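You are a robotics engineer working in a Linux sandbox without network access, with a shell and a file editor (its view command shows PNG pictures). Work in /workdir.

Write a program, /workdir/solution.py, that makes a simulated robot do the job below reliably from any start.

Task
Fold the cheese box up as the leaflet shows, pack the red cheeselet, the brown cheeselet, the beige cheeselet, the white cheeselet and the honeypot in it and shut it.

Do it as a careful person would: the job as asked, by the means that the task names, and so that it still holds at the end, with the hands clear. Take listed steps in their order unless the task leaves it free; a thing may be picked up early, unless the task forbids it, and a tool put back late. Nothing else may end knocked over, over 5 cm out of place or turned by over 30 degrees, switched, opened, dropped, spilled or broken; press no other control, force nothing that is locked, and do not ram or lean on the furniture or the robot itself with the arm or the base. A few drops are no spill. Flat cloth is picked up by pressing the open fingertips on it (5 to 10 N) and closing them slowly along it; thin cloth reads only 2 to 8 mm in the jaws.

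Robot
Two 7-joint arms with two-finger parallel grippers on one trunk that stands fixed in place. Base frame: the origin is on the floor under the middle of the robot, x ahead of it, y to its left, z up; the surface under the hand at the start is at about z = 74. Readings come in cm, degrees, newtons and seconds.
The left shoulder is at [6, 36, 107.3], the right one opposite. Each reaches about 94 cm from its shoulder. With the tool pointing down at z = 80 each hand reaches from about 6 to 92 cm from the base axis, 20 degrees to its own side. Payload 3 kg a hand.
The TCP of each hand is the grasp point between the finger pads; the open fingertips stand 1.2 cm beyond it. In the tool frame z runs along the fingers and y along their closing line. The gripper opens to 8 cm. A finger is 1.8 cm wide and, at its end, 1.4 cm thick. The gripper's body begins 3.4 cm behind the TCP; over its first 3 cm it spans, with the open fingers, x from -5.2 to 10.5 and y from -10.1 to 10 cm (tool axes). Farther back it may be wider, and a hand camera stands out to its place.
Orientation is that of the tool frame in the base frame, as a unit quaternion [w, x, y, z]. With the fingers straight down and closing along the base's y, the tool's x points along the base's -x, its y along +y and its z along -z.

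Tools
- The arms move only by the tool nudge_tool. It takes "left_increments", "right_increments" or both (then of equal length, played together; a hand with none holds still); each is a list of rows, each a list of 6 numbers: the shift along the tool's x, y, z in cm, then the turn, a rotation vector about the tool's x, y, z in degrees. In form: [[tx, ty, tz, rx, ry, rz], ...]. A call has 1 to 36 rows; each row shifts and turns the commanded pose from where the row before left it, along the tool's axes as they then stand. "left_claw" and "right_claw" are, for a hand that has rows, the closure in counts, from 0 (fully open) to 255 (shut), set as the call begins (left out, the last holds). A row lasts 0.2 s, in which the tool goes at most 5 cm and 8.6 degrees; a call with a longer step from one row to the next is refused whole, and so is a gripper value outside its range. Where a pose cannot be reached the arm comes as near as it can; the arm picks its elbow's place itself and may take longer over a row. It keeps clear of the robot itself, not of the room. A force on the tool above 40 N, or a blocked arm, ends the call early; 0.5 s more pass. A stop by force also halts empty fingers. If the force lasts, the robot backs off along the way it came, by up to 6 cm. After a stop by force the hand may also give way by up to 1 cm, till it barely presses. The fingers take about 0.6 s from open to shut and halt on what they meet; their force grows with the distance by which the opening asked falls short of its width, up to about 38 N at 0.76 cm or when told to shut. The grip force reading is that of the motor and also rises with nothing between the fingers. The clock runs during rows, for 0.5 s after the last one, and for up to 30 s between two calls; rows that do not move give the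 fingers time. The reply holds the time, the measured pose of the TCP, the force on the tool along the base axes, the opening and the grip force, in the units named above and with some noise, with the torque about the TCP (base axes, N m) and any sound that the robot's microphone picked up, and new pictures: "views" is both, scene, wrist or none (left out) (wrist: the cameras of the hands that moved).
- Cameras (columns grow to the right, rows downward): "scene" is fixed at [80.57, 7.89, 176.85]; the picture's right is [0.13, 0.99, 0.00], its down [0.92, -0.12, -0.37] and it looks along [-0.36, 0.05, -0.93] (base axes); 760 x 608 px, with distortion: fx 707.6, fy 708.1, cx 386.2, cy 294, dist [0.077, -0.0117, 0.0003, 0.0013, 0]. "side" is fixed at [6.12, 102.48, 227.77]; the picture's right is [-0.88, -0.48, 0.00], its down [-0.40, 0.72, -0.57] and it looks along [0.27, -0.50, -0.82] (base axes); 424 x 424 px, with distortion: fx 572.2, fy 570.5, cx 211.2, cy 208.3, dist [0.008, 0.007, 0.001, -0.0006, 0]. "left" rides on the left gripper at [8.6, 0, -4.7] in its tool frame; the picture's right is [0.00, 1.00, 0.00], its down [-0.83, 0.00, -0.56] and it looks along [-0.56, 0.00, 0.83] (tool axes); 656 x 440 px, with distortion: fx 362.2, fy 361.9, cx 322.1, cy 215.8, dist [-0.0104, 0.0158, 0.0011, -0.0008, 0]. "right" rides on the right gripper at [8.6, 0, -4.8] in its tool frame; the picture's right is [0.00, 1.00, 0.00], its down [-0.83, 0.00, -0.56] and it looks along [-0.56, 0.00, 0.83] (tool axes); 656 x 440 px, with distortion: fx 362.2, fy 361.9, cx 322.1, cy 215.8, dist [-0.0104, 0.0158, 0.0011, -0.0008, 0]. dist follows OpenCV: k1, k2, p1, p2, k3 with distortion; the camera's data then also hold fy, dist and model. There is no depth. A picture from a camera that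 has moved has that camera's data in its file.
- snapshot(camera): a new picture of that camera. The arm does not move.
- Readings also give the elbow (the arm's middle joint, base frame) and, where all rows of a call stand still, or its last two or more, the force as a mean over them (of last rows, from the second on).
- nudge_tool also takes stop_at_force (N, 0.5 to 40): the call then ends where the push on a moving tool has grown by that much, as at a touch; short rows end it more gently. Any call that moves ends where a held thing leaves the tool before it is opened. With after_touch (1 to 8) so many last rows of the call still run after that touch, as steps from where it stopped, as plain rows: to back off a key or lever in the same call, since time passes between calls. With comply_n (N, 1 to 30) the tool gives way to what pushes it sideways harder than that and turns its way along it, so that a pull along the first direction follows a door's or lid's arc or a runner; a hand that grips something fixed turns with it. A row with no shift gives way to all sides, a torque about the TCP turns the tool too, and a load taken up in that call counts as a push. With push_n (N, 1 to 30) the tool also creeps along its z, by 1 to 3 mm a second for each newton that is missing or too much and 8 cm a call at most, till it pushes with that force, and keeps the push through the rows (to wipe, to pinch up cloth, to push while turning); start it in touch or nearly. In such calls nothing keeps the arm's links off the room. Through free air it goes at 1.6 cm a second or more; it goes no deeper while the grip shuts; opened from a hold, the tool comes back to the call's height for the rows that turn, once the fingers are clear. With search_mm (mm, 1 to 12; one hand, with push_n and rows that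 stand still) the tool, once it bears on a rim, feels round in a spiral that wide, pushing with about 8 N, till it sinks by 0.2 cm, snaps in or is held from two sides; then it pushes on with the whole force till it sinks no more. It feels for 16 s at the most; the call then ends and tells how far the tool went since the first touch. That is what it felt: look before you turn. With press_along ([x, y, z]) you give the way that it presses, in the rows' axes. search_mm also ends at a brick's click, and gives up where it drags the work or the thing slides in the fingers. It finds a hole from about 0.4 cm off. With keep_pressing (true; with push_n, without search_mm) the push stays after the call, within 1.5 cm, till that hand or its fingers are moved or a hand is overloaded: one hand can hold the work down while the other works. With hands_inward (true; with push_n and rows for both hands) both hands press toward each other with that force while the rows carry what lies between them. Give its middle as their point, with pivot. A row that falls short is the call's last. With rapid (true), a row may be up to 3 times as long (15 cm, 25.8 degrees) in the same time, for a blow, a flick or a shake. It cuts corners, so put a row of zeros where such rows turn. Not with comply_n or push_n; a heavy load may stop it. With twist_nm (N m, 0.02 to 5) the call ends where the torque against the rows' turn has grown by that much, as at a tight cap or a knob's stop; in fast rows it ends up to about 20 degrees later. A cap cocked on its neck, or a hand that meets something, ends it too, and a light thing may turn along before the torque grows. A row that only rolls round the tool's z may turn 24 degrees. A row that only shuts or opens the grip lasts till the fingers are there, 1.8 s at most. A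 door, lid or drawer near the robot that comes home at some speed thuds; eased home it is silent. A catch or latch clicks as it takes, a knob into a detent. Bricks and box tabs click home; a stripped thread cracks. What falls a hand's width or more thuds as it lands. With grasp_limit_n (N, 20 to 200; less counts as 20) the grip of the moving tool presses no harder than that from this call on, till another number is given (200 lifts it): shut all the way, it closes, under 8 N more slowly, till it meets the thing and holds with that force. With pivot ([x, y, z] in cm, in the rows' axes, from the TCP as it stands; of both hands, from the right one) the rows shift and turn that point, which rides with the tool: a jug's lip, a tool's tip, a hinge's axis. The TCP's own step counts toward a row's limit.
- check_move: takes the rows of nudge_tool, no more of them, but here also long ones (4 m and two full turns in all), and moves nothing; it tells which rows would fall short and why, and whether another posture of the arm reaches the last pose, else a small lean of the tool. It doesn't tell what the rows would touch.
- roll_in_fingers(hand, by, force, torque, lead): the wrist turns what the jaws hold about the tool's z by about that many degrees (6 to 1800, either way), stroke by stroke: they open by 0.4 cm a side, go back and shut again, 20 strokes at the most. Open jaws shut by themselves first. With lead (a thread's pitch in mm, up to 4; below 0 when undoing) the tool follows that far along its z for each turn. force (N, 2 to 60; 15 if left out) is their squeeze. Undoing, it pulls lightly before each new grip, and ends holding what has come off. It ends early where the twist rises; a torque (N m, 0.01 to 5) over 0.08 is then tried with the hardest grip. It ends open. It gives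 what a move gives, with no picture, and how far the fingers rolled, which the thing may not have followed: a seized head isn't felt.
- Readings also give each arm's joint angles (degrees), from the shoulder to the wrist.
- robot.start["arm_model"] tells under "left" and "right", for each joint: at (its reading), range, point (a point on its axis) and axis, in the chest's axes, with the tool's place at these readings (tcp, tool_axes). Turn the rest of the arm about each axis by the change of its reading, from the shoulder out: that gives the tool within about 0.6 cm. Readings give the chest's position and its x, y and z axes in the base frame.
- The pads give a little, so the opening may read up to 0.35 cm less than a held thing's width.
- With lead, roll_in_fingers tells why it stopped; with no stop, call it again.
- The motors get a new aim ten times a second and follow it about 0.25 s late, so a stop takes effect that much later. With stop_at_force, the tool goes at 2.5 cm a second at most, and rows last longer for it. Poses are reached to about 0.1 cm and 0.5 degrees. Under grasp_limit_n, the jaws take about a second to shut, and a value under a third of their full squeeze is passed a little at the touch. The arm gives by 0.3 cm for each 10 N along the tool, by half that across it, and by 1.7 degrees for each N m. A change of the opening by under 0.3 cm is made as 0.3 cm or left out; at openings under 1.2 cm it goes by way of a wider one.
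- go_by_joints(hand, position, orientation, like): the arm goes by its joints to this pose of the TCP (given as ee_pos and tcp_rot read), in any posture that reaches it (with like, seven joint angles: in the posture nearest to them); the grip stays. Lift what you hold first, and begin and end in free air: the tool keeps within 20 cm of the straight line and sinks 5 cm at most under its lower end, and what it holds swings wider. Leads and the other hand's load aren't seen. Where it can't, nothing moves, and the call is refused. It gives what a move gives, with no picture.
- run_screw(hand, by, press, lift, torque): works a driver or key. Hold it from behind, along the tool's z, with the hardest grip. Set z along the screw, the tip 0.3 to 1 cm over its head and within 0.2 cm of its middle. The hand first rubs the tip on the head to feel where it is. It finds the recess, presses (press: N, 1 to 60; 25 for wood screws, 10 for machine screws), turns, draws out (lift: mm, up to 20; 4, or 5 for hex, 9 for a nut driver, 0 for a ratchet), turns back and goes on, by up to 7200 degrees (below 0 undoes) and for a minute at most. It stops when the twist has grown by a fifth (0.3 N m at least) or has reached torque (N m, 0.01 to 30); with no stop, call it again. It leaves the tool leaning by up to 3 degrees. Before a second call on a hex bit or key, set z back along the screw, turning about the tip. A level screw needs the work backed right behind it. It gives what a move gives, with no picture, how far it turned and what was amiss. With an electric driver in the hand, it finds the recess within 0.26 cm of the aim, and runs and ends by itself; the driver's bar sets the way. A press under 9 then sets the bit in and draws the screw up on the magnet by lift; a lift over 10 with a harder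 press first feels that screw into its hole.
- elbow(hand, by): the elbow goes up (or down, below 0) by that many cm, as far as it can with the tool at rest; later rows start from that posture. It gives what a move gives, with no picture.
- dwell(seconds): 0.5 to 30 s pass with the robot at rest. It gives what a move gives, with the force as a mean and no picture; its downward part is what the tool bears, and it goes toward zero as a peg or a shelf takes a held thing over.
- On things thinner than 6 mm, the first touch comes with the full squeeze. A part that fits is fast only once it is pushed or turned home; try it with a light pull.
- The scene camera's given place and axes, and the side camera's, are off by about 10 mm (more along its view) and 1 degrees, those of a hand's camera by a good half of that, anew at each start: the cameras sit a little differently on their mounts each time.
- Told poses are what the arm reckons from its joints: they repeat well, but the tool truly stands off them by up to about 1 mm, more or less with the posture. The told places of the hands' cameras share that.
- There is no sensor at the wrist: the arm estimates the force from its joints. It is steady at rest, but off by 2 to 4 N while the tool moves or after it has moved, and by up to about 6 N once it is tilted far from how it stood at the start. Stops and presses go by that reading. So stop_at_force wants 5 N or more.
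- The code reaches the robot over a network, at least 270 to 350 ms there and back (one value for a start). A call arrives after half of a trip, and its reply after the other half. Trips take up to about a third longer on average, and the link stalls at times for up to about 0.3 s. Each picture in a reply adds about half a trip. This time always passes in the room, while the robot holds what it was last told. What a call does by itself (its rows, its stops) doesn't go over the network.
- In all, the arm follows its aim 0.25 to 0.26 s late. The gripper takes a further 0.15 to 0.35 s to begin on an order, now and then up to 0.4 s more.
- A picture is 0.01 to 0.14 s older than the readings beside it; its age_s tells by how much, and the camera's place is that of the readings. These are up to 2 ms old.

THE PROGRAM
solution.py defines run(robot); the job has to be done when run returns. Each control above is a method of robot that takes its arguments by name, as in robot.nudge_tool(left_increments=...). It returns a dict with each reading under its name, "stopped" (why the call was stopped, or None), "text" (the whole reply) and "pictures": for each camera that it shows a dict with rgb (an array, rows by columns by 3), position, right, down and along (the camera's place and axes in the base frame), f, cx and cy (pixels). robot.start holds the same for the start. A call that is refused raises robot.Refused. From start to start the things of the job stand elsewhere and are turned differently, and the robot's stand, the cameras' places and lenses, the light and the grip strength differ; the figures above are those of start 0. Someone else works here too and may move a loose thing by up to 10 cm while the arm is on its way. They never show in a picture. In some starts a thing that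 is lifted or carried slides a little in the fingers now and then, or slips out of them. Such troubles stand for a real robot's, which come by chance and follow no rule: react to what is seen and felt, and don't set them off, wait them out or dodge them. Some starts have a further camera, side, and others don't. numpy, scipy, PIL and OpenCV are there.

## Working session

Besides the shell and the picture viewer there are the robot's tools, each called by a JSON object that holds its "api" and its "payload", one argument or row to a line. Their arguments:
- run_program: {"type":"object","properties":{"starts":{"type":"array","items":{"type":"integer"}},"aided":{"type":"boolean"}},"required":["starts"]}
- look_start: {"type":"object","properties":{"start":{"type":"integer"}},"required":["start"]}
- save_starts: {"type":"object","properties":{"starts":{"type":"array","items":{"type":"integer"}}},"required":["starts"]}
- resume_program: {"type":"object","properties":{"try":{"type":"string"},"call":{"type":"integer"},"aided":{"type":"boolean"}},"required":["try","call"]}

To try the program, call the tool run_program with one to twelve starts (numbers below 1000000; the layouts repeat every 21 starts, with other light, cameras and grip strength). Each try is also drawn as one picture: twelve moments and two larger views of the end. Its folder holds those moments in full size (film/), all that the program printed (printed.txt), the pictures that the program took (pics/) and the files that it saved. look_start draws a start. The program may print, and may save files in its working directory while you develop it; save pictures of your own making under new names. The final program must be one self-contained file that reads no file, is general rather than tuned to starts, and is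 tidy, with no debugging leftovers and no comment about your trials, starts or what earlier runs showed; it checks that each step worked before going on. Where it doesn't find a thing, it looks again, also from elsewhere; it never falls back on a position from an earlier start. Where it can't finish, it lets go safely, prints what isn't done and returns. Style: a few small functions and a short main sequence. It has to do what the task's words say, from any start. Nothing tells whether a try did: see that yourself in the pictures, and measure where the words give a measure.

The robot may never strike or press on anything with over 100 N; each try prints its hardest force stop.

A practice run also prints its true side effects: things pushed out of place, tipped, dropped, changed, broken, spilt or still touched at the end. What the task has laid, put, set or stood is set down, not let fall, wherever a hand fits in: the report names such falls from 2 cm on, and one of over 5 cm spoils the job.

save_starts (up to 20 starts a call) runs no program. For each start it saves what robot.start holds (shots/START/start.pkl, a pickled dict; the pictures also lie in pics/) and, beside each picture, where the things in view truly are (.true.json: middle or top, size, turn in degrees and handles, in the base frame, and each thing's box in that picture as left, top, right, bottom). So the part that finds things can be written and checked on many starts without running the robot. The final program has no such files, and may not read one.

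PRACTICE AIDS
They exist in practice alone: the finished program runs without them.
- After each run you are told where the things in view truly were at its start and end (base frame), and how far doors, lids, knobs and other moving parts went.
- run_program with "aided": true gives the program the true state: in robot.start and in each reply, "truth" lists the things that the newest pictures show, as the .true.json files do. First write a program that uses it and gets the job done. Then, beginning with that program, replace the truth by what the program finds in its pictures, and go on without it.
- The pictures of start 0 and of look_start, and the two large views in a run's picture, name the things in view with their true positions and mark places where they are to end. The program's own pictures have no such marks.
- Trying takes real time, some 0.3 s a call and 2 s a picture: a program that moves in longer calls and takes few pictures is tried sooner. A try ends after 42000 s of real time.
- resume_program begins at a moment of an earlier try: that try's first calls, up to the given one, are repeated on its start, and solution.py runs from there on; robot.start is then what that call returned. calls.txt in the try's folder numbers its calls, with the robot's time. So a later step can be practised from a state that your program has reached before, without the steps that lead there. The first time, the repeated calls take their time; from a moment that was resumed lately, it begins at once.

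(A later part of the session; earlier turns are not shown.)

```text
To pack the beige cheeselet: the left hand fell short (stopped in row 4 (left hand): the held thing left the tool; the commanded pose is now the measured one).
The box is folded, packed and shut.

start 78: the program ran to its end; ended at 1769 s after 680 calls; force stops 0; side effects: none; picture: runs/100_start78/film.png
truly, at the start (base frame, cm): cheese box middle [51.5, 5.8, 74.1], turned 3.0 degrees; red cheeselet middle [44.6, 47.6, 75.2], turned 106.0 degrees; cheese box inside top [51.5, 6.0, 74.3], turned 3.0 degrees; brown cheeselet middle [63.6, 48.2, 75.2], turned 24.0 degrees; beige cheeselet middle [75.3, 31.6, 75.2], turned 150.0 degrees; white cheeselet middle [60.9, -23.9, 75.2], turned -144.0 degrees; honeypot middle [79.2, -22.6, 75.5], turned 165.0 degrees; cheese box wall top middle [52.1, -8.6, 74.1], turned to -0.0 degrees (shut 90.0, open 0.0); cheese box front wall middle [52.0, -5.8, 74.1], turned to -0.0 degrees (shut 90.0, open 0.0); cheese box inner wall middle [52.2, -11.3, 74.1], turned to 0.0 degrees (shut 90.0, open 0.0); cheese box left front ear middle [40.9, -6.4, 74.1], turned to -0.0 degrees (shut 90.0, open 0.0); cheese box lid flap middle [50.0, 39.1, 74.1], turned to 0.0 degrees (shut 90.0, open 0.0); cheese box lid middle [50.5, 28.5, 74.1], turned to 0.0 degrees (shut 90.0, open 0.0); cheese box right lid wing middle [60.6, 29.3, 74.1], turned to 0.0 degrees (shut 90.0, open 0.0); cheese box left side middle [40.4, 5.3, 74.1], turned to 0.0 degrees (shut 90.0, open 0.0); cheese box right front ear middle [63.1, -5.4, 74.1], turned to -0.0 degrees (shut 90.0, open 0.0)
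truly, at the end (base frame, cm): cheese box middle [51.7, -2.9, 74.1], turned -1.0 degrees; red cheeselet middle [55.7, -7.0, 75.5], turned 150.0 degrees; cheese box inside top [51.7, -2.8, 74.3], turned -1.0 degrees; brown cheeselet middle [47.9, -6.9, 75.5], turned -20.0 degrees; beige cheeselet middle [55.5, 0.9, 75.5], turned 106.0 degrees; honeypot middle [51.6, -3.3, 75.8], turned 171.0 degrees; cheese box wall top middle [51.6, -11.8, 79.1], turned to 87.8 degrees (shut 90.0, open 0.0); cheese box front wall middle [51.6, -12.1, 76.6], turned to 89.4 degrees (shut 90.0, open 0.0); cheese box inner wall middle [51.6, -11.4, 76.7], turned to 91.4 degrees (shut 90.0, open 0.0); cheese box left front ear middle [45.8, -11.7, 76.6], turned to 89.6 degrees (shut 90.0, open 0.0); cheese box lid flap middle [51.6, -10.9, 76.4], turned to 85.1 degrees (shut 90.0, open 0.0); cheese box back wall middle [51.8, 6.3, 76.6], turned to 87.5 degrees (shut 90.0, open 0.0); cheese box left back ear middle [45.9, 6.0, 76.6], turned to 89.4 degrees (shut 90.0, open 0.0); cheese box right back ear middle [57.7, 5.9, 76.6], turned to 89.5 degrees (shut 90.0, open 0.0); cheese box lid middle [51.7, -2.2, 78.7], turned to 94.6 degrees (shut 90.0, open 0.0); cheese box right side middle [60.3, -3.0, 76.6], turned to 89.6 degrees (shut 90.0, open 0.0)
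truly, parts that move: cheese box wall top turns from 90 (shut) to 0 (open) degrees: -0 at the start, -0.1 to 98.6 on the way, 87.8 at the end; cheese box front wall turns from 90 (shut) to 0 (open) degrees: -0 at the start, -0.5 to 90.9 on the way, 89.4 at the end; cheese box inner wall turns from 90 (shut) to 0 (open) degrees: 0 at the start, 0 to 106.5 on the way, 91.4 at the end; cheese box left front ear turns from 90 (shut) to 0 (open) degrees: -0 at the start, -38.1 to 162.3 on the way, 89.6 at the end; cheese box lid flap turns from 90 (shut) to 0 (open) degrees: 0 at the start, 0 to 92.4 on the way, 85.1 at the end; cheese box lid turns from 90 (shut) to 0 (open) degrees: 0 at the start, -2.6 to 94.6 on the way, 94.6 at the end; cheese box right lid wing turns from 90 (shut) to 0 (open) degrees: 0 at the start, -0.3 to 154.2 on the way, 89.6 at the end; cheese box left side turns from 90 (shut) to 0 (open) degrees: 0 at the start, 0 to 150.6 on the way, 90 at the end
To pack the honeypot: the right hand fell short (stopped in row 5 (right hand): the held thing left the tool; the commanded pose is now the measured one).
The box is folded, packed and shut.

start 79: the program ran to its end; ended at 1993 s after 785 calls; force stops 2, the hardest at 56 N; side effects: none; picture: runs/100_start79/film.png
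truly, at the start (base frame, cm): cheese box middle [57.7, -15.8, 74.1], turned -34.0 degrees; red cheeselet middle [54.2, 25.7, 75.2], turned 112.0 degrees; cheese box inside top [57.8, -15.7, 74.3], turned -34.0 degrees; brown cheeselet middle [66.4, 24.5, 75.2], turned 130.0 degrees; beige cheeselet middle [93.8, 25.4, 75.2], turned -10.0 degrees; white cheeselet middle [76.9, -35.9, 75.2], turned 149.0 degrees; honeypot middle [70.9, -47.1, 75.5], turned 106.0 degrees; cheese box wall top middle [49.7, -27.8, 74.1], turned to -0.0 degrees (shut 90.0, open 0.0); cheese box front wall middle [51.2, -25.5, 74.1], turned to -0.0 degrees (shut 90.0, open 0.0); cheese box inner wall middle [48.2, -30.1, 74.1], turned to 0.0 degrees (shut 90.0, open 0.0); cheese box right front ear middle [60.4, -31.7, 74.1], turned to -0.0 degrees (shut 90.0, open 0.0); cheese box left front ear middle [42.0, -19.4, 74.1], turned to -0.0 degrees (shut 90.0, open 0.0); cheese box right side middle [67.0, -22.0, 74.1], turned to 0.0 degrees (shut 90.0, open 0.0); cheese box left side middle [48.5, -9.6, 74.1], turned to 0.0 degrees (shut 90.0, open 0.0); cheese box left lid wing middle [62.1, 9.0, 74.1], turned to 0.0 degrees (shut 90.0, open 0.0); cheese box back wall middle [64.2, -6.1, 74.1], turned to -0.0 degrees (shut 90.0, open 0.0)
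truly, at the end (base frame, cm): cheese box middle [53.7, -4.5, 74.1], turned 1.0 degrees; red cheeselet middle [57.7, -8.4, 75.5], turned 158.0 degrees; cheese box inside top [53.7, -4.3, 74.3], turned 1.0 degrees; brown cheeselet middle [49.8, -8.5, 75.5], turned 83.0 degrees; beige cheeselet middle [57.3, -0.6, 75.5], turned -54.0 degrees; white cheeselet middle [49.9, -0.8, 75.5], turned -142.0 degrees; honeypot middle [53.6, -5.0, 75.8], turned 106.0 degrees; cheese box wall top middle [53.8, -13.3, 79.1], turned to 88.6 degrees (shut 90.0, open 0.0); cheese box front wall middle [53.8, -13.7, 76.6], turned to 89.4 degrees (shut 90.0, open 0.0); cheese box inner wall middle [53.8, -12.9, 76.7], turned to 90.6 degrees (shut 90.0, open 0.0); cheese box left front ear middle [48.1, -13.4, 76.6], turned to 89.6 degrees (shut 90.0, open 0.0); cheese box right front ear middle [59.6, -13.2, 76.6], turned to 89.6 degrees (shut 90.0, open 0.0); cheese box lid middle [53.7, -3.8, 78.7], turned to 94.6 degrees (shut 90.0, open 0.0); cheese box back wall middle [53.6, 4.8, 76.6], turned to 87.5 degrees (shut 90.0, open 0.0); cheese box left back ear middle [47.6, 4.3, 76.6], turned to 89.5 degrees (shut 90.0, open 0.0); cheese box right back ear middle [59.5, 4.5, 76.6], turned to 89.4 degrees (shut 90.0, open 0.0)
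truly, parts that move: cheese box wall top turns from 90 (shut) to 0 (open) degrees: -0 at the start, -0.1 to 98.5 on the way, 88.6 at the end; cheese box front wall turns from 90 (shut) to 0 (open) degrees: -0 at the start, -0.1 to 90.6 on the way, 89.4 at the end; cheese box inner wall turns from 90 (shut) to 0 (open) degrees: 0 at the start, 0 to 106.3 on the way, 90.6 at the end; cheese box right front ear turns from 90 (shut) to 0 (open) degrees: -0 at the start, -26.8 to 159.1 on the way, 89.6 at the end; cheese box left front ear turns from 90 (shut) to 0 (open) degrees: -0 at the start, -21.8 to 162.7 on the way, 89.6 at the end; cheese box right side turns from 90 (shut) to 0 (open) degrees: 0 at the start, 0 to 147.3 on the way, 89.4 at the end; cheese box left side turns from 90 (shut) to 0 (open) degrees: 0 at the start, 0 to 145.5 on the way, 89.6 at the end; cheese box left lid wing turns from 90 (shut) to 0 (open) degrees: 0 at the start, -0.1 to 152.6 on the way, 88.7 at the end
To push the blank to its place: the fingers did not get down beside the brown cheeselet.
To fold the panel ('wing', 1): the right hand fell short (stopped in row 6 (right hand): the force on the tool passed its limit at 56 N (the readings are from after the stop); the commanded pose is now the measured one).
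To pack the white cheeselet: the right hand fell short (stopped in row 4 (right hand): the held thing left the tool; the commanded pose is now the measured one).
The box is folded, packed and shut.

start 80: the program ran to its end; ended at 1917 s after 721 calls; force stops 0; side effects: none; picture: runs/100_start80/film.png
truly, at the start (base frame, cm): cheese box middle [66.1, 8.7, 74.1], turned 164.0 degrees; red cheeselet middle [69.1, 39.4, 75.2], turned 130.0 degrees; cheese box inside top [66.1, 8.6, 74.3], turned 164.0 degrees; brown cheeselet middle [39.3, 17.0, 75.2], turned 43.0 degrees; beige cheeselet middle [52.5, 44.8, 75.2], turned 40.0 degrees; white cheeselet middle [55.8, -32.1, 75.2], turned -61.0 degrees; honeypot middle [89.9, -31.0, 75.5], turned 77.0 degrees; cheese box left lid wing middle [69.7, -16.2, 74.1], turned to 0.0 degrees (shut 90.0, open 0.0); cheese box lid middle [60.0, -13.2, 74.1], turned to 0.0 degrees (shut 90.0, open 0.0); cheese box left back ear middle [73.7, -5.4, 74.1], turned to 0.0 degrees (shut 90.0, open 0.0); cheese box lid flap middle [57.1, -23.4, 74.1], turned to 0.0 degrees (shut 90.0, open 0.0); cheese box back wall middle [63.0, -2.5, 74.1], turned to -0.0 degrees (shut 90.0, open 0.0); cheese box right lid wing middle [50.2, -10.8, 74.1], turned to 0.0 degrees (shut 90.0, open 0.0); cheese box right front ear middle [58.6, 23.0, 74.1], turned to -0.0 degrees (shut 90.0, open 0.0); cheese box right back ear middle [52.3, 0.6, 74.1], turned to 0.0 degrees (shut 90.0, open 0.0); cheese box left side middle [76.8, 5.7, 74.1], turned to 0.0 degrees (shut 90.0, open 0.0)
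truly, at the end (base frame, cm): cheese box middle [53.5, 2.6, 74.1], turned -177.0 degrees; red cheeselet middle [57.3, 6.8, 75.5], turned 89.0 degrees; cheese box inside top [53.5, 2.5, 74.3], turned -177.0 degrees; brown cheeselet middle [49.2, 6.3, 75.5], turned 92.0 degrees; beige cheeselet middle [57.7, -1.1, 75.5], turned 88.0 degrees; white cheeselet middle [50.1, -1.6, 75.5], turned -103.0 degrees; honeypot middle [53.6, 2.5, 75.8], turned 104.0 degrees; cheese box wall top middle [53.0, 11.5, 79.1], turned to 89.7 degrees (shut 90.0, open 0.0); cheese box front wall middle [53.0, 11.8, 76.6], turned to 89.4 degrees (shut 90.0, open 0.0); cheese box inner wall middle [53.1, 11.1, 76.6], turned to 89.4 degrees (shut 90.0, open 0.0); cheese box left front ear middle [58.8, 11.8, 76.6], turned to 89.6 degrees (shut 90.0, open 0.0); cheese box right front ear middle [47.3, 11.2, 76.6], turned to 89.6 degrees (shut 90.0, open 0.0); cheese box lid flap middle [53.1, 10.6, 76.4], turned to 85.1 degrees (shut 90.0, open 0.0); cheese box back wall middle [54.0, -6.6, 76.6], turned to 87.6 degrees (shut 90.0, open 0.0); cheese box right back ear middle [48.1, -6.5, 76.6], turned to 89.5 degrees (shut 90.0, open 0.0); cheese box left back ear middle [59.9, -5.9, 76.6], turned to 89.5 degrees (shut 90.0, open 0.0)
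truly, parts that move: cheese box left lid wing turns from 90 (shut) to 0 (open) degrees: 0 at the start, -0.2 to 155.4 on the way, 90.5 at the end; cheese box lid turns from 90 (shut) to 0 (open) degrees: 0 at the start, -2.5 to 94.6 on the way, 94.6 at the end; cheese box left back ear turns from 90 (shut) to 0 (open) degrees: 0 at the start, -24.7 to 164.2 on the way, 89.5 at the end; cheese box lid flap turns from 90 (shut) to 0 (open) degrees: 0 at the start, 0 to 100.2 on the way, 85.1 at the end; cheese box back wall turns from 90 (shut) to 0 (open) degrees: -0 at the start, -3.9 to 90.6 on the way, 87.6 at the end; cheese box right lid wing turns from 90 (shut) to 0 (open) degrees: 0 at the start, -0.2 to 154.5 on the way, 90.1 at the end; cheese box right front ear turns from 90 (shut) to 0 (open) degrees: -0 at the start, -23.9 to 161.3 on the way, 89.6 at the end; cheese box right back ear turns from 90 (shut) to 0 (open) degrees: 0 at the start, -24.3 to 163.9 on the way, 89.5 at the end
The box is folded, packed and shut.

start 81: the program ran to its end; ended at 1948 s after 754 calls; force stops 1, the hardest at 44 N; side effects: none; picture: runs/100_start81/film.png
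truly, at the start (base frame, cm): cheese box middle [50.7, 10.7, 74.1], turned 126.0 degrees; red cheeselet middle [82.5, 25.5, 75.2], turned 151.0 degrees; cheese box inside top [50.6, 10.6, 74.3], turned 126.0 degrees; brown cheeselet middle [62.9, 37.0, 75.2], turned 38.0 degrees; beige cheeselet middle [71.3, 28.0, 75.2], turned 90.0 degrees; white cheeselet middle [58.2, -26.5, 75.2], turned 92.0 degrees; honeypot middle [69.4, -23.4, 75.5], turned -74.0 degrees; cheese box left back ear middle [47.9, -5.1, 74.1], turned to 0.0 degrees (shut 90.0, open 0.0); cheese box left lid wing middle [38.0, -11.1, 74.1], turned to 0.0 degrees (shut 90.0, open 0.0); cheese box left side middle [57.2, 1.7, 74.1], turned to -0.0 degrees (shut 90.0, open 0.0); cheese box right front ear middle [53.7, 26.6, 74.1], turned to -0.0 degrees (shut 90.0, open 0.0); cheese box back wall middle [41.3, 3.8, 74.1], turned to -0.0 degrees (shut 90.0, open 0.0); cheese box right side middle [44.2, 19.7, 74.1], turned to 0.0 degrees (shut 90.0, open 0.0); cheese box lid middle [32.3, -2.7, 74.1], turned to -0.0 degrees (shut 90.0, open 0.0); cheese box front wall middle [60.1, 17.5, 74.1], turned to -0.0 degrees (shut 90.0, open 0.0); cheese box wall top middle [62.4, 19.2, 74.1], turned to -0.0 degrees (shut 90.0, open 0.0)
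truly, at the end (base frame, cm): cheese box middle [54.5, 4.7, 74.1], turned -171.0 degrees; red cheeselet middle [58.1, 9.3, 75.5], turned 116.0 degrees; cheese box inside top [54.6, 4.5, 74.3], turned -171.0 degrees; brown cheeselet middle [50.2, 8.0, 75.5], turned 92.0 degrees; beige cheeselet middle [59.0, 1.5, 75.5], turned 143.0 degrees; white cheeselet middle [51.7, 0.2, 75.5], turned 57.0 degrees; cheese box wall top middle [53.1, 13.4, 79.1], turned to 87.7 degrees (shut 90.0, open 0.0); cheese box front wall middle [53.1, 13.7, 76.6], turned to 89.4 degrees (shut 90.0, open 0.0); cheese box left front ear middle [58.8, 14.3, 76.6], turned to 89.6 degrees (shut 90.0, open 0.0); cheese box inner wall middle [53.2, 13.0, 76.7], turned to 91.5 degrees (shut 90.0, open 0.0); cheese box lid flap middle [53.2, 12.6, 76.4], turned to 85.1 degrees (shut 90.0, open 0.0); cheese box right front ear middle [47.4, 12.5, 76.6], turned to 89.6 degrees (shut 90.0, open 0.0); cheese box lid middle [54.6, 4.0, 78.7], turned to 94.6 degrees (shut 90.0, open 0.0); cheese box right back ear middle [50.1, -5.0, 76.6], turned to 89.5 degrees (shut 90.0, open 0.0); cheese box back wall middle [56.0, -4.5, 76.6], turned to 87.5 degrees (shut 90.0, open 0.0); cheese box left side middle [63.1, 6.1, 76.6], turned to 89.6 degrees (shut 90.0, open 0.0)
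truly, parts that move: cheese box left back ear turns from 90 (shut) to 0 (open) degrees: 0 at the start, -21.1 to 165.3 on the way, 89.5 at the end; cheese box left lid wing turns from 90 (shut) to 0 (open) degrees: 0 at the start, -0.3 to 153.8 on the way, 89.6 at the end; cheese box left side turns from 90 (shut) to 0 (open) degrees: -0 at the start, -0 to 145.2 on the way, 89.6 at the end; cheese box right front ear turns from 90 (shut) to 0 (open) degrees: -0 at the start, -3.9 to 157.8 on the way, 89.6 at the end; cheese box back wall turns from 90 (shut) to 0 (open) degrees: -0 at the start, -4.1 to 90.7 on the way, 87.5 at the end; cheese box right side turns from 90 (shut) to 0 (open) degrees: 0 at the start, 0 to 137.3 on the way, 89.6 at the end; cheese box lid turns from 90 (shut) to 0 (open) degrees: -0 at the start, -2.6 to 94.6 on the way, 94.6 at the end; cheese box front wall turns from 90 (shut) to 0 (open) degrees: -0 at the start, -0.5 to 91.3 on the way, 89.4 at the end
To push the blank to its place: the fingers missed the beige cheeselet.
The box is folded, packed and shut.

start 82: the program ran to its end; ended at 2039 s after 781 calls; force stops 0; side effects: none; picture: runs/100_start82/film.png
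truly, at the start (base frame, cm): cheese box middle [63.4, 24.0, 74.1], turned 53.0 degrees; red cheeselet middle [92.7, 29.7, 75.2], turned -45.0 degrees; cheese box inside top [63.2, 24.1, 74.3], turned 53.0 degrees; brown cheeselet middle [89.3, 48.8, 75.2], turned -175.0 degrees; beige cheeselet middle [76.5, 51.3, 75.2], turned 170.0 degrees; white cheeselet middle [81.8, -19.7, 75.2], turned -153.0 degrees; honeypot middle [55.3, -3.1, 75.5], turned -61.0 degrees; cheese box right lid wing middle [51.2, 46.0, 74.1], turned to 0.0 degrees (shut 90.0, open 0.0); cheese box lid middle [45.3, 37.8, 74.1], turned to -0.0 degrees (shut 90.0, open 0.0); cheese box right back ear middle [60.9, 39.8, 74.1], turned to 0.0 degrees (shut 90.0, open 0.0); cheese box left front ear middle [65.9, 8.0, 74.1], turned to -0.0 degrees (shut 90.0, open 0.0); cheese box lid flap middle [36.8, 44.2, 74.1], turned to 0.0 degrees (shut 90.0, open 0.0); cheese box back wall middle [54.1, 31.0, 74.1], turned to -0.0 degrees (shut 90.0, open 0.0); cheese box left side middle [56.6, 15.1, 74.1], turned to 0.0 degrees (shut 90.0, open 0.0); cheese box left lid wing middle [38.9, 29.9, 74.1], turned to 0.0 degrees (shut 90.0, open 0.0); cheese box wall top middle [74.8, 15.2, 74.1], turned to -0.0 degrees (shut 90.0, open 0.0)
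truly, at the end (base frame, cm): cheese box middle [56.4, -2.6, 74.1], turned 2.0 degrees; red cheeselet middle [60.4, -6.5, 75.5], turned 1.0 degrees; cheese box inside top [56.4, -2.4, 74.3], turned 2.0 degrees; brown cheeselet middle [52.3, -6.8, 75.5], turned 137.0 degrees; beige cheeselet middle [60.1, 1.2, 75.5], turned 127.0 degrees; white cheeselet middle [52.3, 1.2, 75.5], turned -106.0 degrees; honeypot middle [56.2, -2.7, 75.8], turned -59.0 degrees; cheese box wall top middle [56.6, -11.4, 79.1], turned to 88.0 degrees (shut 90.0, open 0.0); cheese box front wall middle [56.7, -11.7, 76.6], turned to 89.4 degrees (shut 90.0, open 0.0); cheese box left front ear middle [50.9, -11.6, 76.6], turned to 89.6 degrees (shut 90.0, open 0.0); cheese box inner wall middle [56.6, -11.0, 76.7], turned to 91.2 degrees (shut 90.0, open 0.0); cheese box lid flap middle [56.6, -10.6, 76.4], turned to 85.1 degrees (shut 90.0, open 0.0); cheese box right front ear middle [62.4, -11.2, 76.6], turned to 89.6 degrees (shut 90.0, open 0.0); cheese box back wall middle [56.1, 6.7, 76.6], turned to 87.5 degrees (shut 90.0, open 0.0); cheese box left back ear middle [50.2, 6.1, 76.6], turned to 89.5 degrees (shut 90.0, open 0.0); cheese box right back ear middle [62.0, 6.5, 76.6], turned to 89.5 degrees (shut 90.0, open 0.0)
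truly, parts that move: cheese box right lid wing turns from 90 (shut) to 0 (open) degrees: 0 at the start, -0.3 to 150.3 on the way, 88 at the end; cheese box lid turns from 90 (shut) to 0 (open) degrees: -0 at the start, -2.6 to 94.6 on the way, 94.6 at the end; cheese box right back ear turns from 90 (shut) to 0 (open) degrees: 0 at the start, -27.8 to 163.2 on the way, 89.5 at the end; cheese box left front ear turns from 90 (shut) to 0 (open) degrees: -0 at the start, -27.8 to 164.1 on the way, 89.6 at the end; cheese box lid flap turns from 90 (shut) to 0 (open) degrees: 0 at the start, 0 to 96.1 on the way, 85.1 at the end; cheese box back wall turns from 90 (shut) to 0 (open) degrees: -0 at the start, -3.8 to 90.6 on the way, 87.5 at the end; cheese box left side turns from 90 (shut) to 0 (open) degrees: 0 at the start, 0 to 148.2 on the way, 89.6 at the end; cheese box left lid wing turns from 90 (shut) to 0 (open) degrees: 0 at the start, -0.2 to 152.1 on the way, 88.7 at the end
The box is folded, packed and shut.

start 84: the program ran to its end; ended at 1552 s after 599 calls; force stops 1, the hardest at 40 N; side effects: none; picture: runs/100_start84/film.png
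truly, at the start (base frame, cm): cheese box middle [51.2, 13.1, 74.1], turned 37.0 degrees; red cheeselet middle [65.5, 31.3, 75.2], turned 130.0 degrees; cheese box inside top [51.1, 13.2, 74.3], turned 37.0 degrees; brown cheeselet middle [47.5, 51.7, 75.2], turned -116.0 degrees; beige cheeselet middle [68.5, 39.9, 75.2], turned 14.0 degrees; white cheeselet middle [49.5, -19.8, 75.2], turned 89.0 degrees; honeypot middle [64.0, -20.4, 75.5], turned 170.0 degrees; cheese box left front ear middle [49.3, -3.0, 74.1], turned to -0.0 degrees (shut 90.0, open 0.0); cheese box left side middle [42.3, 6.4, 74.1], turned to 0.0 degrees (shut 90.0, open 0.0); cheese box wall top middle [59.8, 1.5, 74.1], turned to -0.0 degrees (shut 90.0, open 0.0); cheese box front wall middle [58.2, 3.8, 74.1], turned to -0.0 degrees (shut 90.0, open 0.0); cheese box inner wall middle [61.5, -0.7, 74.1], turned to 0.0 degrees (shut 90.0, open 0.0); cheese box lid middle [37.6, 31.3, 74.1], turned to 0.0 degrees (shut 90.0, open 0.0); cheese box right lid wing middle [45.5, 37.6, 74.1], turned to 0.0 degrees (shut 90.0, open 0.0); cheese box back wall middle [44.2, 22.4, 74.1], turned to -0.0 degrees (shut 90.0, open 0.0); cheese box lid flap middle [31.2, 39.8, 74.1], turned to 0.0 degrees (shut 90.0, open 0.0)
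truly, at the end (base frame, cm): cheese box middle [48.2, -3.8, 74.2], turned 3.0 degrees; red cheeselet middle [71.0, 29.0, 75.2], turned 100.0 degrees; cheese box inside top [48.2, -3.6, 74.3], turned 3.0 degrees; brown cheeselet middle [48.0, 53.9, 75.2], turned -116.0 degrees; beige cheeselet middle [68.5, 39.9, 75.2], turned 14.0 degrees; white cheeselet middle [50.0, -37.2, 75.2], turned 89.0 degrees; honeypot middle [64.1, -37.2, 75.5], turned -130.0 degrees; cheese box back wall middle [47.6, 7.8, 74.2], turned to -0.0 degrees (shut 90.0, open 0.0); cheese box right back ear middle [53.7, 5.0, 76.6], turned to 97.4 degrees (shut 90.0, open 0.0); cheese box left back ear middle [41.8, 4.4, 76.6], turned to 96.4 degrees (shut 90.0, open 0.0); cheese box lid middle [47.0, 18.9, 74.1], turned to 0.0 degrees (shut 90.0, open 0.0); cheese box right lid wing middle [55.1, 19.6, 76.1], turned to 92.3 degrees (shut 90.0, open 0.0); cheese box left lid wing middle [37.0, 18.7, 74.8], turned to 20.4 degrees (shut 90.0, open 0.0); cheese box right side middle [56.8, -3.4, 76.6], turned to 89.4 degrees (shut 90.0, open 0.0); cheese box left side middle [39.5, -4.2, 76.6], turned to 89.9 degrees (shut 90.0, open 0.0); cheese box lid flap middle [46.5, 29.5, 74.2], turned to 1.2 degrees (shut 90.0, open 0.0)
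truly, parts that move: cheese box left front ear turns from 90 (shut) to 0 (open) degrees: -0 at the start, -37.4 to 162.8 on the way, 89.6 at the end; cheese box left side turns from 90 (shut) to 0 (open) degrees: 0 at the start, 0 to 150.4 on the way, 89.9 at the end; cheese box wall top turns from 90 (shut) to 0 (open) degrees: -0 at the start, -0.1 to 98.4 on the way, 88.6 at the end; cheese box front wall turns from 90 (shut) to 0 (open) degrees: -0 at the start, -0.8 to 90.9 on the way, 89.4 at the end; cheese box inner wall turns from 90 (shut) to 0 (open) degrees: 0 at the start, 0 to 110.5 on the way, 90.6 at the end; cheese box lid turns from 90 (shut) to 0 (open) degrees: 0 at the start, -2.6 to 4.5 on the way, 0 at the end; cheese box right lid wing turns from 90 (shut) to 0 (open) degrees: 0 at the start, -0.2 to 156.8 on the way, 92.3 at the end; cheese box back wall turns from 90 (shut) to 0 (open) degrees: -0 at the start, -6.1 to 19.7 on the way, -0 at the end
To push the blank to its place: the fingers missed the red cheeselet.
To fold the panel ('wing', -1): the left hand fell short (out of reach).
Stopped: the left hand fell short (out of reach). Not done: fold the lid, pack the box, shut the box.

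start 85: the program ran to its end; ended at 2090 s after 804 calls; force stops 0; side effects: none; picture: runs/100_start85/film.png
truly, at the start (base frame, cm): cheese box middle [73.4, 0.7, 74.1], turned 169.0 degrees; red cheeselet middle [57.3, 19.3, 75.2], turned -98.0 degrees; cheese box inside top [73.4, 0.5, 74.3], turned 169.0 degrees; brown cheeselet middle [94.0, 27.3, 75.2], turned 25.0 degrees; beige cheeselet middle [68.1, 36.6, 75.2], turned -119.0 degrees; white cheeselet middle [47.9, -11.2, 75.2], turned -56.0 degrees; honeypot middle [49.9, -37.5, 75.5], turned 26.0 degrees; cheese box right lid wing middle [59.0, -20.0, 74.1], turned to 0.0 degrees (shut 90.0, open 0.0); cheese box right back ear middle [60.3, -8.5, 74.1], turned to 0.0 degrees (shut 90.0, open 0.0); cheese box right front ear middle [64.8, 14.4, 74.1], turned to -0.0 degrees (shut 90.0, open 0.0); cheese box lid middle [69.0, -21.6, 74.1], turned to 0.0 degrees (shut 90.0, open 0.0); cheese box back wall middle [71.2, -10.7, 74.1], turned to -0.0 degrees (shut 90.0, open 0.0); cheese box lid flap middle [67.0, -32.1, 74.1], turned to 0.0 degrees (shut 90.0, open 0.0); cheese box right side middle [62.5, 2.8, 74.1], turned to 0.0 degrees (shut 90.0, open 0.0); cheese box inner wall middle [76.8, 17.5, 74.1], turned to 0.0 degrees (shut 90.0, open 0.0); cheese box wall top middle [76.2, 14.8, 74.1], turned to -0.0 degrees (shut 90.0, open 0.0)
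truly, at the end (base frame, cm): cheese box middle [55.9, 4.0, 74.1], turned -173.0 degrees; red cheeselet middle [59.5, 8.5, 75.5], turned -135.0 degrees; cheese box inside top [55.9, 3.8, 74.3], turned -173.0 degrees; brown cheeselet middle [51.6, 7.6, 75.5], turned 76.0 degrees; beige cheeselet middle [60.6, 0.5, 75.5], turned -66.0 degrees; white cheeselet middle [52.7, -0.4, 75.5], turned -94.0 degrees; honeypot middle [56.2, 4.1, 75.8], turned 34.0 degrees; cheese box wall top middle [54.8, 12.8, 79.1], turned to 87.3 degrees (shut 90.0, open 0.0); cheese box front wall middle [54.8, 13.1, 76.6], turned to 89.4 degrees (shut 90.0, open 0.0); cheese box inner wall middle [54.9, 12.4, 76.7], turned to 91.9 degrees (shut 90.0, open 0.0); cheese box left front ear middle [60.5, 13.5, 76.6], turned to 89.6 degrees (shut 90.0, open 0.0); cheese box lid flap middle [54.9, 12.0, 76.4], turned to 85.1 degrees (shut 90.0, open 0.0); cheese box right front ear middle [49.1, 12.1, 76.6], turned to 89.6 degrees (shut 90.0, open 0.0); cheese box right back ear middle [51.1, -5.5, 76.6], turned to 89.6 degrees (shut 90.0, open 0.0); cheese box lid middle [56.0, 3.3, 78.7], turned to 94.6 degrees (shut 90.0, open 0.0); cheese box back wall middle [57.1, -5.2, 76.6], turned to 87.5 degrees (shut 90.0, open 0.0)
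truly, parts that move: cheese box right lid wing turns from 90 (shut) to 0 (open) degrees: 0 at the start, -0.1 to 153.7 on the way, 89.5 at the end; cheese box right back ear turns from 90 (shut) to 0 (open) degrees: 0 at the start, -26.9 to 165.3 on the way, 89.6 at the end; cheese box right front ear turns from 90 (shut) to 0 (open) degrees: -0 at the start, -26.5 to 160.9 on the way, 89.6 at the end; cheese box lid turns from 90 (shut) to 0 (open) degrees: 0 at the start, -2.6 to 94.6 on the way, 94.6 at the end; cheese box back wall turns from 90 (shut) to 0 (open) degrees: -0 at the start, -3.8 to 90.7 on the way, 87.5 at the end; cheese box lid flap turns from 90 (shut) to 0 (open) degrees: 0 at the start, 0 to 96 on the way, 85.1 at the end; cheese box right side turns from 90 (shut) to 0 (open) degrees: 0 at the start, 0 to 147.2 on the way, 89.6 at the end; cheese box inner wall turns from 90 (shut) to 0 (open) degrees: 0 at the start, 0 to 108.8 on the way, 91.9 at the end
The box is folded, packed and shut.

start 86: the program ran to its end; ended at 2011 s after 782 calls; force stops 0; side effects: none; picture: runs/100_start86/film.png
truly, at the start (base frame, cm): cheese box middle [61.6, -8.0, 74.1], turned 98.0 degrees; red cheeselet middle [62.2, 25.7, 75.2], turned 13.0 degrees; cheese box inside top [61.5, -8.0, 74.3], turned 98.0 degrees; brown cheeselet middle [73.4, 35.8, 75.2], turned 173.0 degrees; beige cheeselet middle [64.0, 42.8, 75.2], turned 20.0 degrees; white cheeselet middle [62.5, -36.9, 75.2], turned 119.0 degrees; honeypot middle [80.7, -35.4, 75.5], turned 146.0 degrees; cheese box left back ear middle [51.6, -20.5, 74.1], turned to 0.0 degrees (shut 90.0, open 0.0); cheese box back wall middle [50.1, -9.5, 74.1], turned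 to -0.0 degrees (shut 90.0, open 0.0); cheese box left side middle [63.1, -19.0, 74.1], turned to 0.0 degrees (shut 90.0, open 0.0); cheese box left lid wing middle [40.1, -21.0, 74.1], turned to 0.0 degrees (shut 90.0, open 0.0); cheese box lid middle [39.1, -11.0, 74.1], turned to -0.0 degrees (shut 90.0, open 0.0); cheese box right back ear middle [48.7, 1.5, 74.1], turned to 0.0 degrees (shut 90.0, open 0.0); cheese box right side middle [60.2, 3.1, 74.1], turned to 0.0 degrees (shut 90.0, open 0.0); cheese box left front ear middle [74.8, -17.4, 74.1], turned to -0.0 degrees (shut 90.0, open 0.0); cheese box front wall middle [73.2, -6.4, 74.1], turned to -0.0 degrees (shut 90.0, open 0.0)
truly, at the end (base frame, cm): cheese box middle [58.3, 3.3, 74.1], turned -175.0 degrees; red cheeselet middle [62.1, 7.4, 75.5], turned -27.0 degrees; cheese box inside top [58.3, 3.2, 74.3], turned -175.0 degrees; beige cheeselet middle [62.9, -0.4, 75.5], turned 71.0 degrees; white cheeselet middle [55.0, -0.9, 75.5], turned 171.0 degrees; honeypot middle [58.6, 3.0, 75.8], turned 150.0 degrees; cheese box wall top middle [57.6, 12.2, 79.1], turned to 88.0 degrees (shut 90.0, open 0.0); cheese box front wall middle [57.5, 12.5, 76.6], turned to 89.4 degrees (shut 90.0, open 0.0); cheese box right front ear middle [51.8, 11.7, 76.6], turned to 89.6 degrees (shut 90.0, open 0.0); cheese box inner wall middle [57.6, 11.8, 76.7], turned to 91.2 degrees (shut 90.0, open 0.0); cheese box lid flap middle [57.6, 11.3, 76.4], turned to 85.1 degrees (shut 90.0, open 0.0); cheese box left front ear middle [63.3, 12.6, 76.6], turned to 89.6 degrees (shut 90.0, open 0.0); cheese box right back ear middle [53.2, -6.0, 76.6], turned to 89.6 degrees (shut 90.0, open 0.0); cheese box back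 wall middle [59.1, -5.9, 76.6], turned to 87.6 degrees (shut 90.0, open 0.0); cheese box lid middle [58.4, 2.6, 78.7], turned to 94.6 degrees (shut 90.0, open 0.0); cheese box left back ear middle [65.0, -5.0, 76.6], turned to 89.6 degrees (shut 90.0, open 0.0)
truly, parts that move: cheese box left back ear turns from 90 (shut) to 0 (open) degrees: 0 at the start, -18.5 to 162.8 on the way, 89.6 at the end; cheese box back wall turns from 90 (shut) to 0 (open) degrees: -0 at the start, -3.2 to 90.6 on the way, 87.6 at the end; cheese box left side turns from 90 (shut) to 0 (open) degrees: 0 at the start, 0 to 144.2 on the way, 89.6 at the end; cheese box left lid wing turns from 90 (shut) to 0 (open) degrees: 0 at the start, -0.6 to 156 on the way, 90.8 at the end; cheese box lid turns from 90 (shut) to 0 (open) degrees: -0 at the start, -2.7 to 94.6 on the way, 94.6 at the end; cheese box right back ear turns from 90 (shut) to 0 (open) degrees: 0 at the start, -21.4 to 162.2 on the way, 89.6 at the end; cheese box right side turns from 90 (shut) to 0 (open) degrees: 0 at the start, 0 to 145.2 on the way, 89.6 at the end; cheese box left front ear turns from 90 (shut) to 0 (open) degrees: -0 at the start, -18.2 to 160.6 on the way, 89.6 at the end
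To push the blank to its place: the fingers did not get down beside the red cheeselet.
To push the blank to its place: the right hand fell short (stopped in row 2 (right hand): the held thing left the tool; the commanded pose is now the measured one).
To pack the beige cheeselet: the left hand fell short (stopped in row 1 (left hand): the held thing left the tool; the commanded pose is now the measured one).
To pack the white cheeselet: the right hand fell short (stopped in row 19 (right hand): the held thing left the tool; the commanded pose is now the measured one).
To pack the white cheeselet: the white cheeselet is no longer where it was.
The box is folded, packed and shut.

start 91: the program ran to its end; ended at 1967 s after 754 calls; force stops 0; side effects: none; picture: runs/100_start91/film.png
truly, at the start (base frame, cm): cheese box middle [61.2, 8.2, 74.1], turned -165.0 degrees; red cheeselet middle [42.5, -0.3, 75.2], turned -17.0 degrees; cheese box inside top [61.2, 8.1, 74.3], turned -165.0 degrees; brown cheeselet middle [90.2, 23.4, 75.2], turned -26.0 degrees; beige cheeselet middle [51.7, 33.3, 75.2], turned -36.0 degrees; white cheeselet middle [70.3, -33.7, 75.2], turned 69.0 degrees; honeypot middle [60.3, -35.2, 75.5], turned -33.0 degrees; cheese box lid flap middle [69.7, -24.0, 74.1], turned to 0.0 degrees (shut 90.0, open 0.0); cheese box right lid wing middle [57.3, -16.6, 74.1], turned to 0.0 degrees (shut 90.0, open 0.0); cheese box right front ear middle [47.5, 16.8, 74.1], turned to -0.0 degrees (shut 90.0, open 0.0); cheese box lid middle [67.0, -13.7, 74.1], turned to 0.0 degrees (shut 90.0, open 0.0); cheese box front wall middle [58.2, 19.5, 74.1], turned to -0.0 degrees (shut 90.0, open 0.0); cheese box wall top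 middle [57.5, 22.2, 74.1], turned to -0.0 degrees (shut 90.0, open 0.0); cheese box inner wall middle [56.8, 24.8, 74.1], turned to 0.0 degrees (shut 90.0, open 0.0); cheese box right side middle [50.4, 5.4, 74.1], turned to 0.0 degrees (shut 90.0, open 0.0); cheese box right back ear middle [53.4, -5.8, 74.1], turned to 0.0 degrees (shut 90.0, open 0.0)
truly, at the end (base frame, cm): cheese box middle [53.0, 1.8, 74.1], turned -177.0 degrees; red cheeselet middle [57.0, 6.0, 75.5], turned -59.0 degrees; cheese box inside top [53.0, 1.7, 74.3], turned -177.0 degrees; brown cheeselet middle [48.8, 5.5, 75.5], turned 21.0 degrees; beige cheeselet middle [56.8, -1.9, 75.5], turned 13.0 degrees; white cheeselet middle [49.5, -2.3, 75.5], turned 27.0 degrees; honeypot middle [53.5, 1.8, 75.8], turned -29.0 degrees; cheese box wall top middle [52.5, 10.7, 79.1], turned to 88.6 degrees (shut 90.0, open 0.0); cheese box front wall middle [52.5, 11.0, 76.6], turned to 89.4 degrees (shut 90.0, open 0.0); cheese box inner wall middle [52.5, 10.3, 76.7], turned to 90.6 degrees (shut 90.0, open 0.0); cheese box left front ear middle [58.2, 11.0, 76.6], turned to 89.6 degrees (shut 90.0, open 0.0); cheese box right front ear middle [46.7, 10.3, 76.6], turned to 89.6 degrees (shut 90.0, open 0.0); cheese box lid flap middle [52.5, 9.8, 76.4], turned to 85.1 degrees (shut 90.0, open 0.0); cheese box back wall middle [53.5, -7.4, 76.6], turned to 87.6 degrees (shut 90.0, open 0.0); cheese box right back ear middle [47.5, -7.3, 76.6], turned to 89.5 degrees (shut 90.0, open 0.0); cheese box left back ear middle [59.3, -6.7, 76.6], turned to 89.5 degrees (shut 90.0, open 0.0)
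truly, parts that move: cheese box lid flap turns from 90 (shut) to 0 (open) degrees: 0 at the start, 0 to 102 on the way, 85.1 at the end; cheese box right lid wing turns from 90 (shut) to 0 (open) degrees: 0 at the start, -0.1 to 151.1 on the way, 88.3 at the end; cheese box right front ear turns from 90 (shut) to 0 (open) degrees: -0 at the start, -27.8 to 162.2 on the way, 89.6 at the end; cheese box lid turns from 90 (shut) to 0 (open) degrees: 0 at the start, -2.5 to 94.6 on the way, 94.6 at the end; cheese box front wall turns from 90 (shut) to 0 (open) degrees: -0 at the start, -0.7 to 90.9 on the way, 89.4 at the end; cheese box wall top turns from 90 (shut) to 0 (open) degrees: -0 at the start, -0.1 to 98.6 on the way, 88.6 at the end; cheese box inner wall turns from 90 (shut) to 0 (open) degrees: 0 at the start, 0 to 105.4 on the way, 90.6 at the end; cheese box right side turns from 90 (shut) to 0 (open) degrees: 0 at the start, 0 to 147.7 on the way, 89.6 at the end
The box is folded, packed and shut.
```

```bash
cd /workdir && wc -l src/* && ls | head -50
```

```text
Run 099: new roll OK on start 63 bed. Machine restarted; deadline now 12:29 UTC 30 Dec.
  216 src/1_core.py
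  439 src/2_see.py
  231 src/3_carry.py
  304 src/4_fold.py
   90 src/5_main.py
 1280 total
__pycache__
dev
pics
runs
shots
solution.py
src
src_097
start0
```

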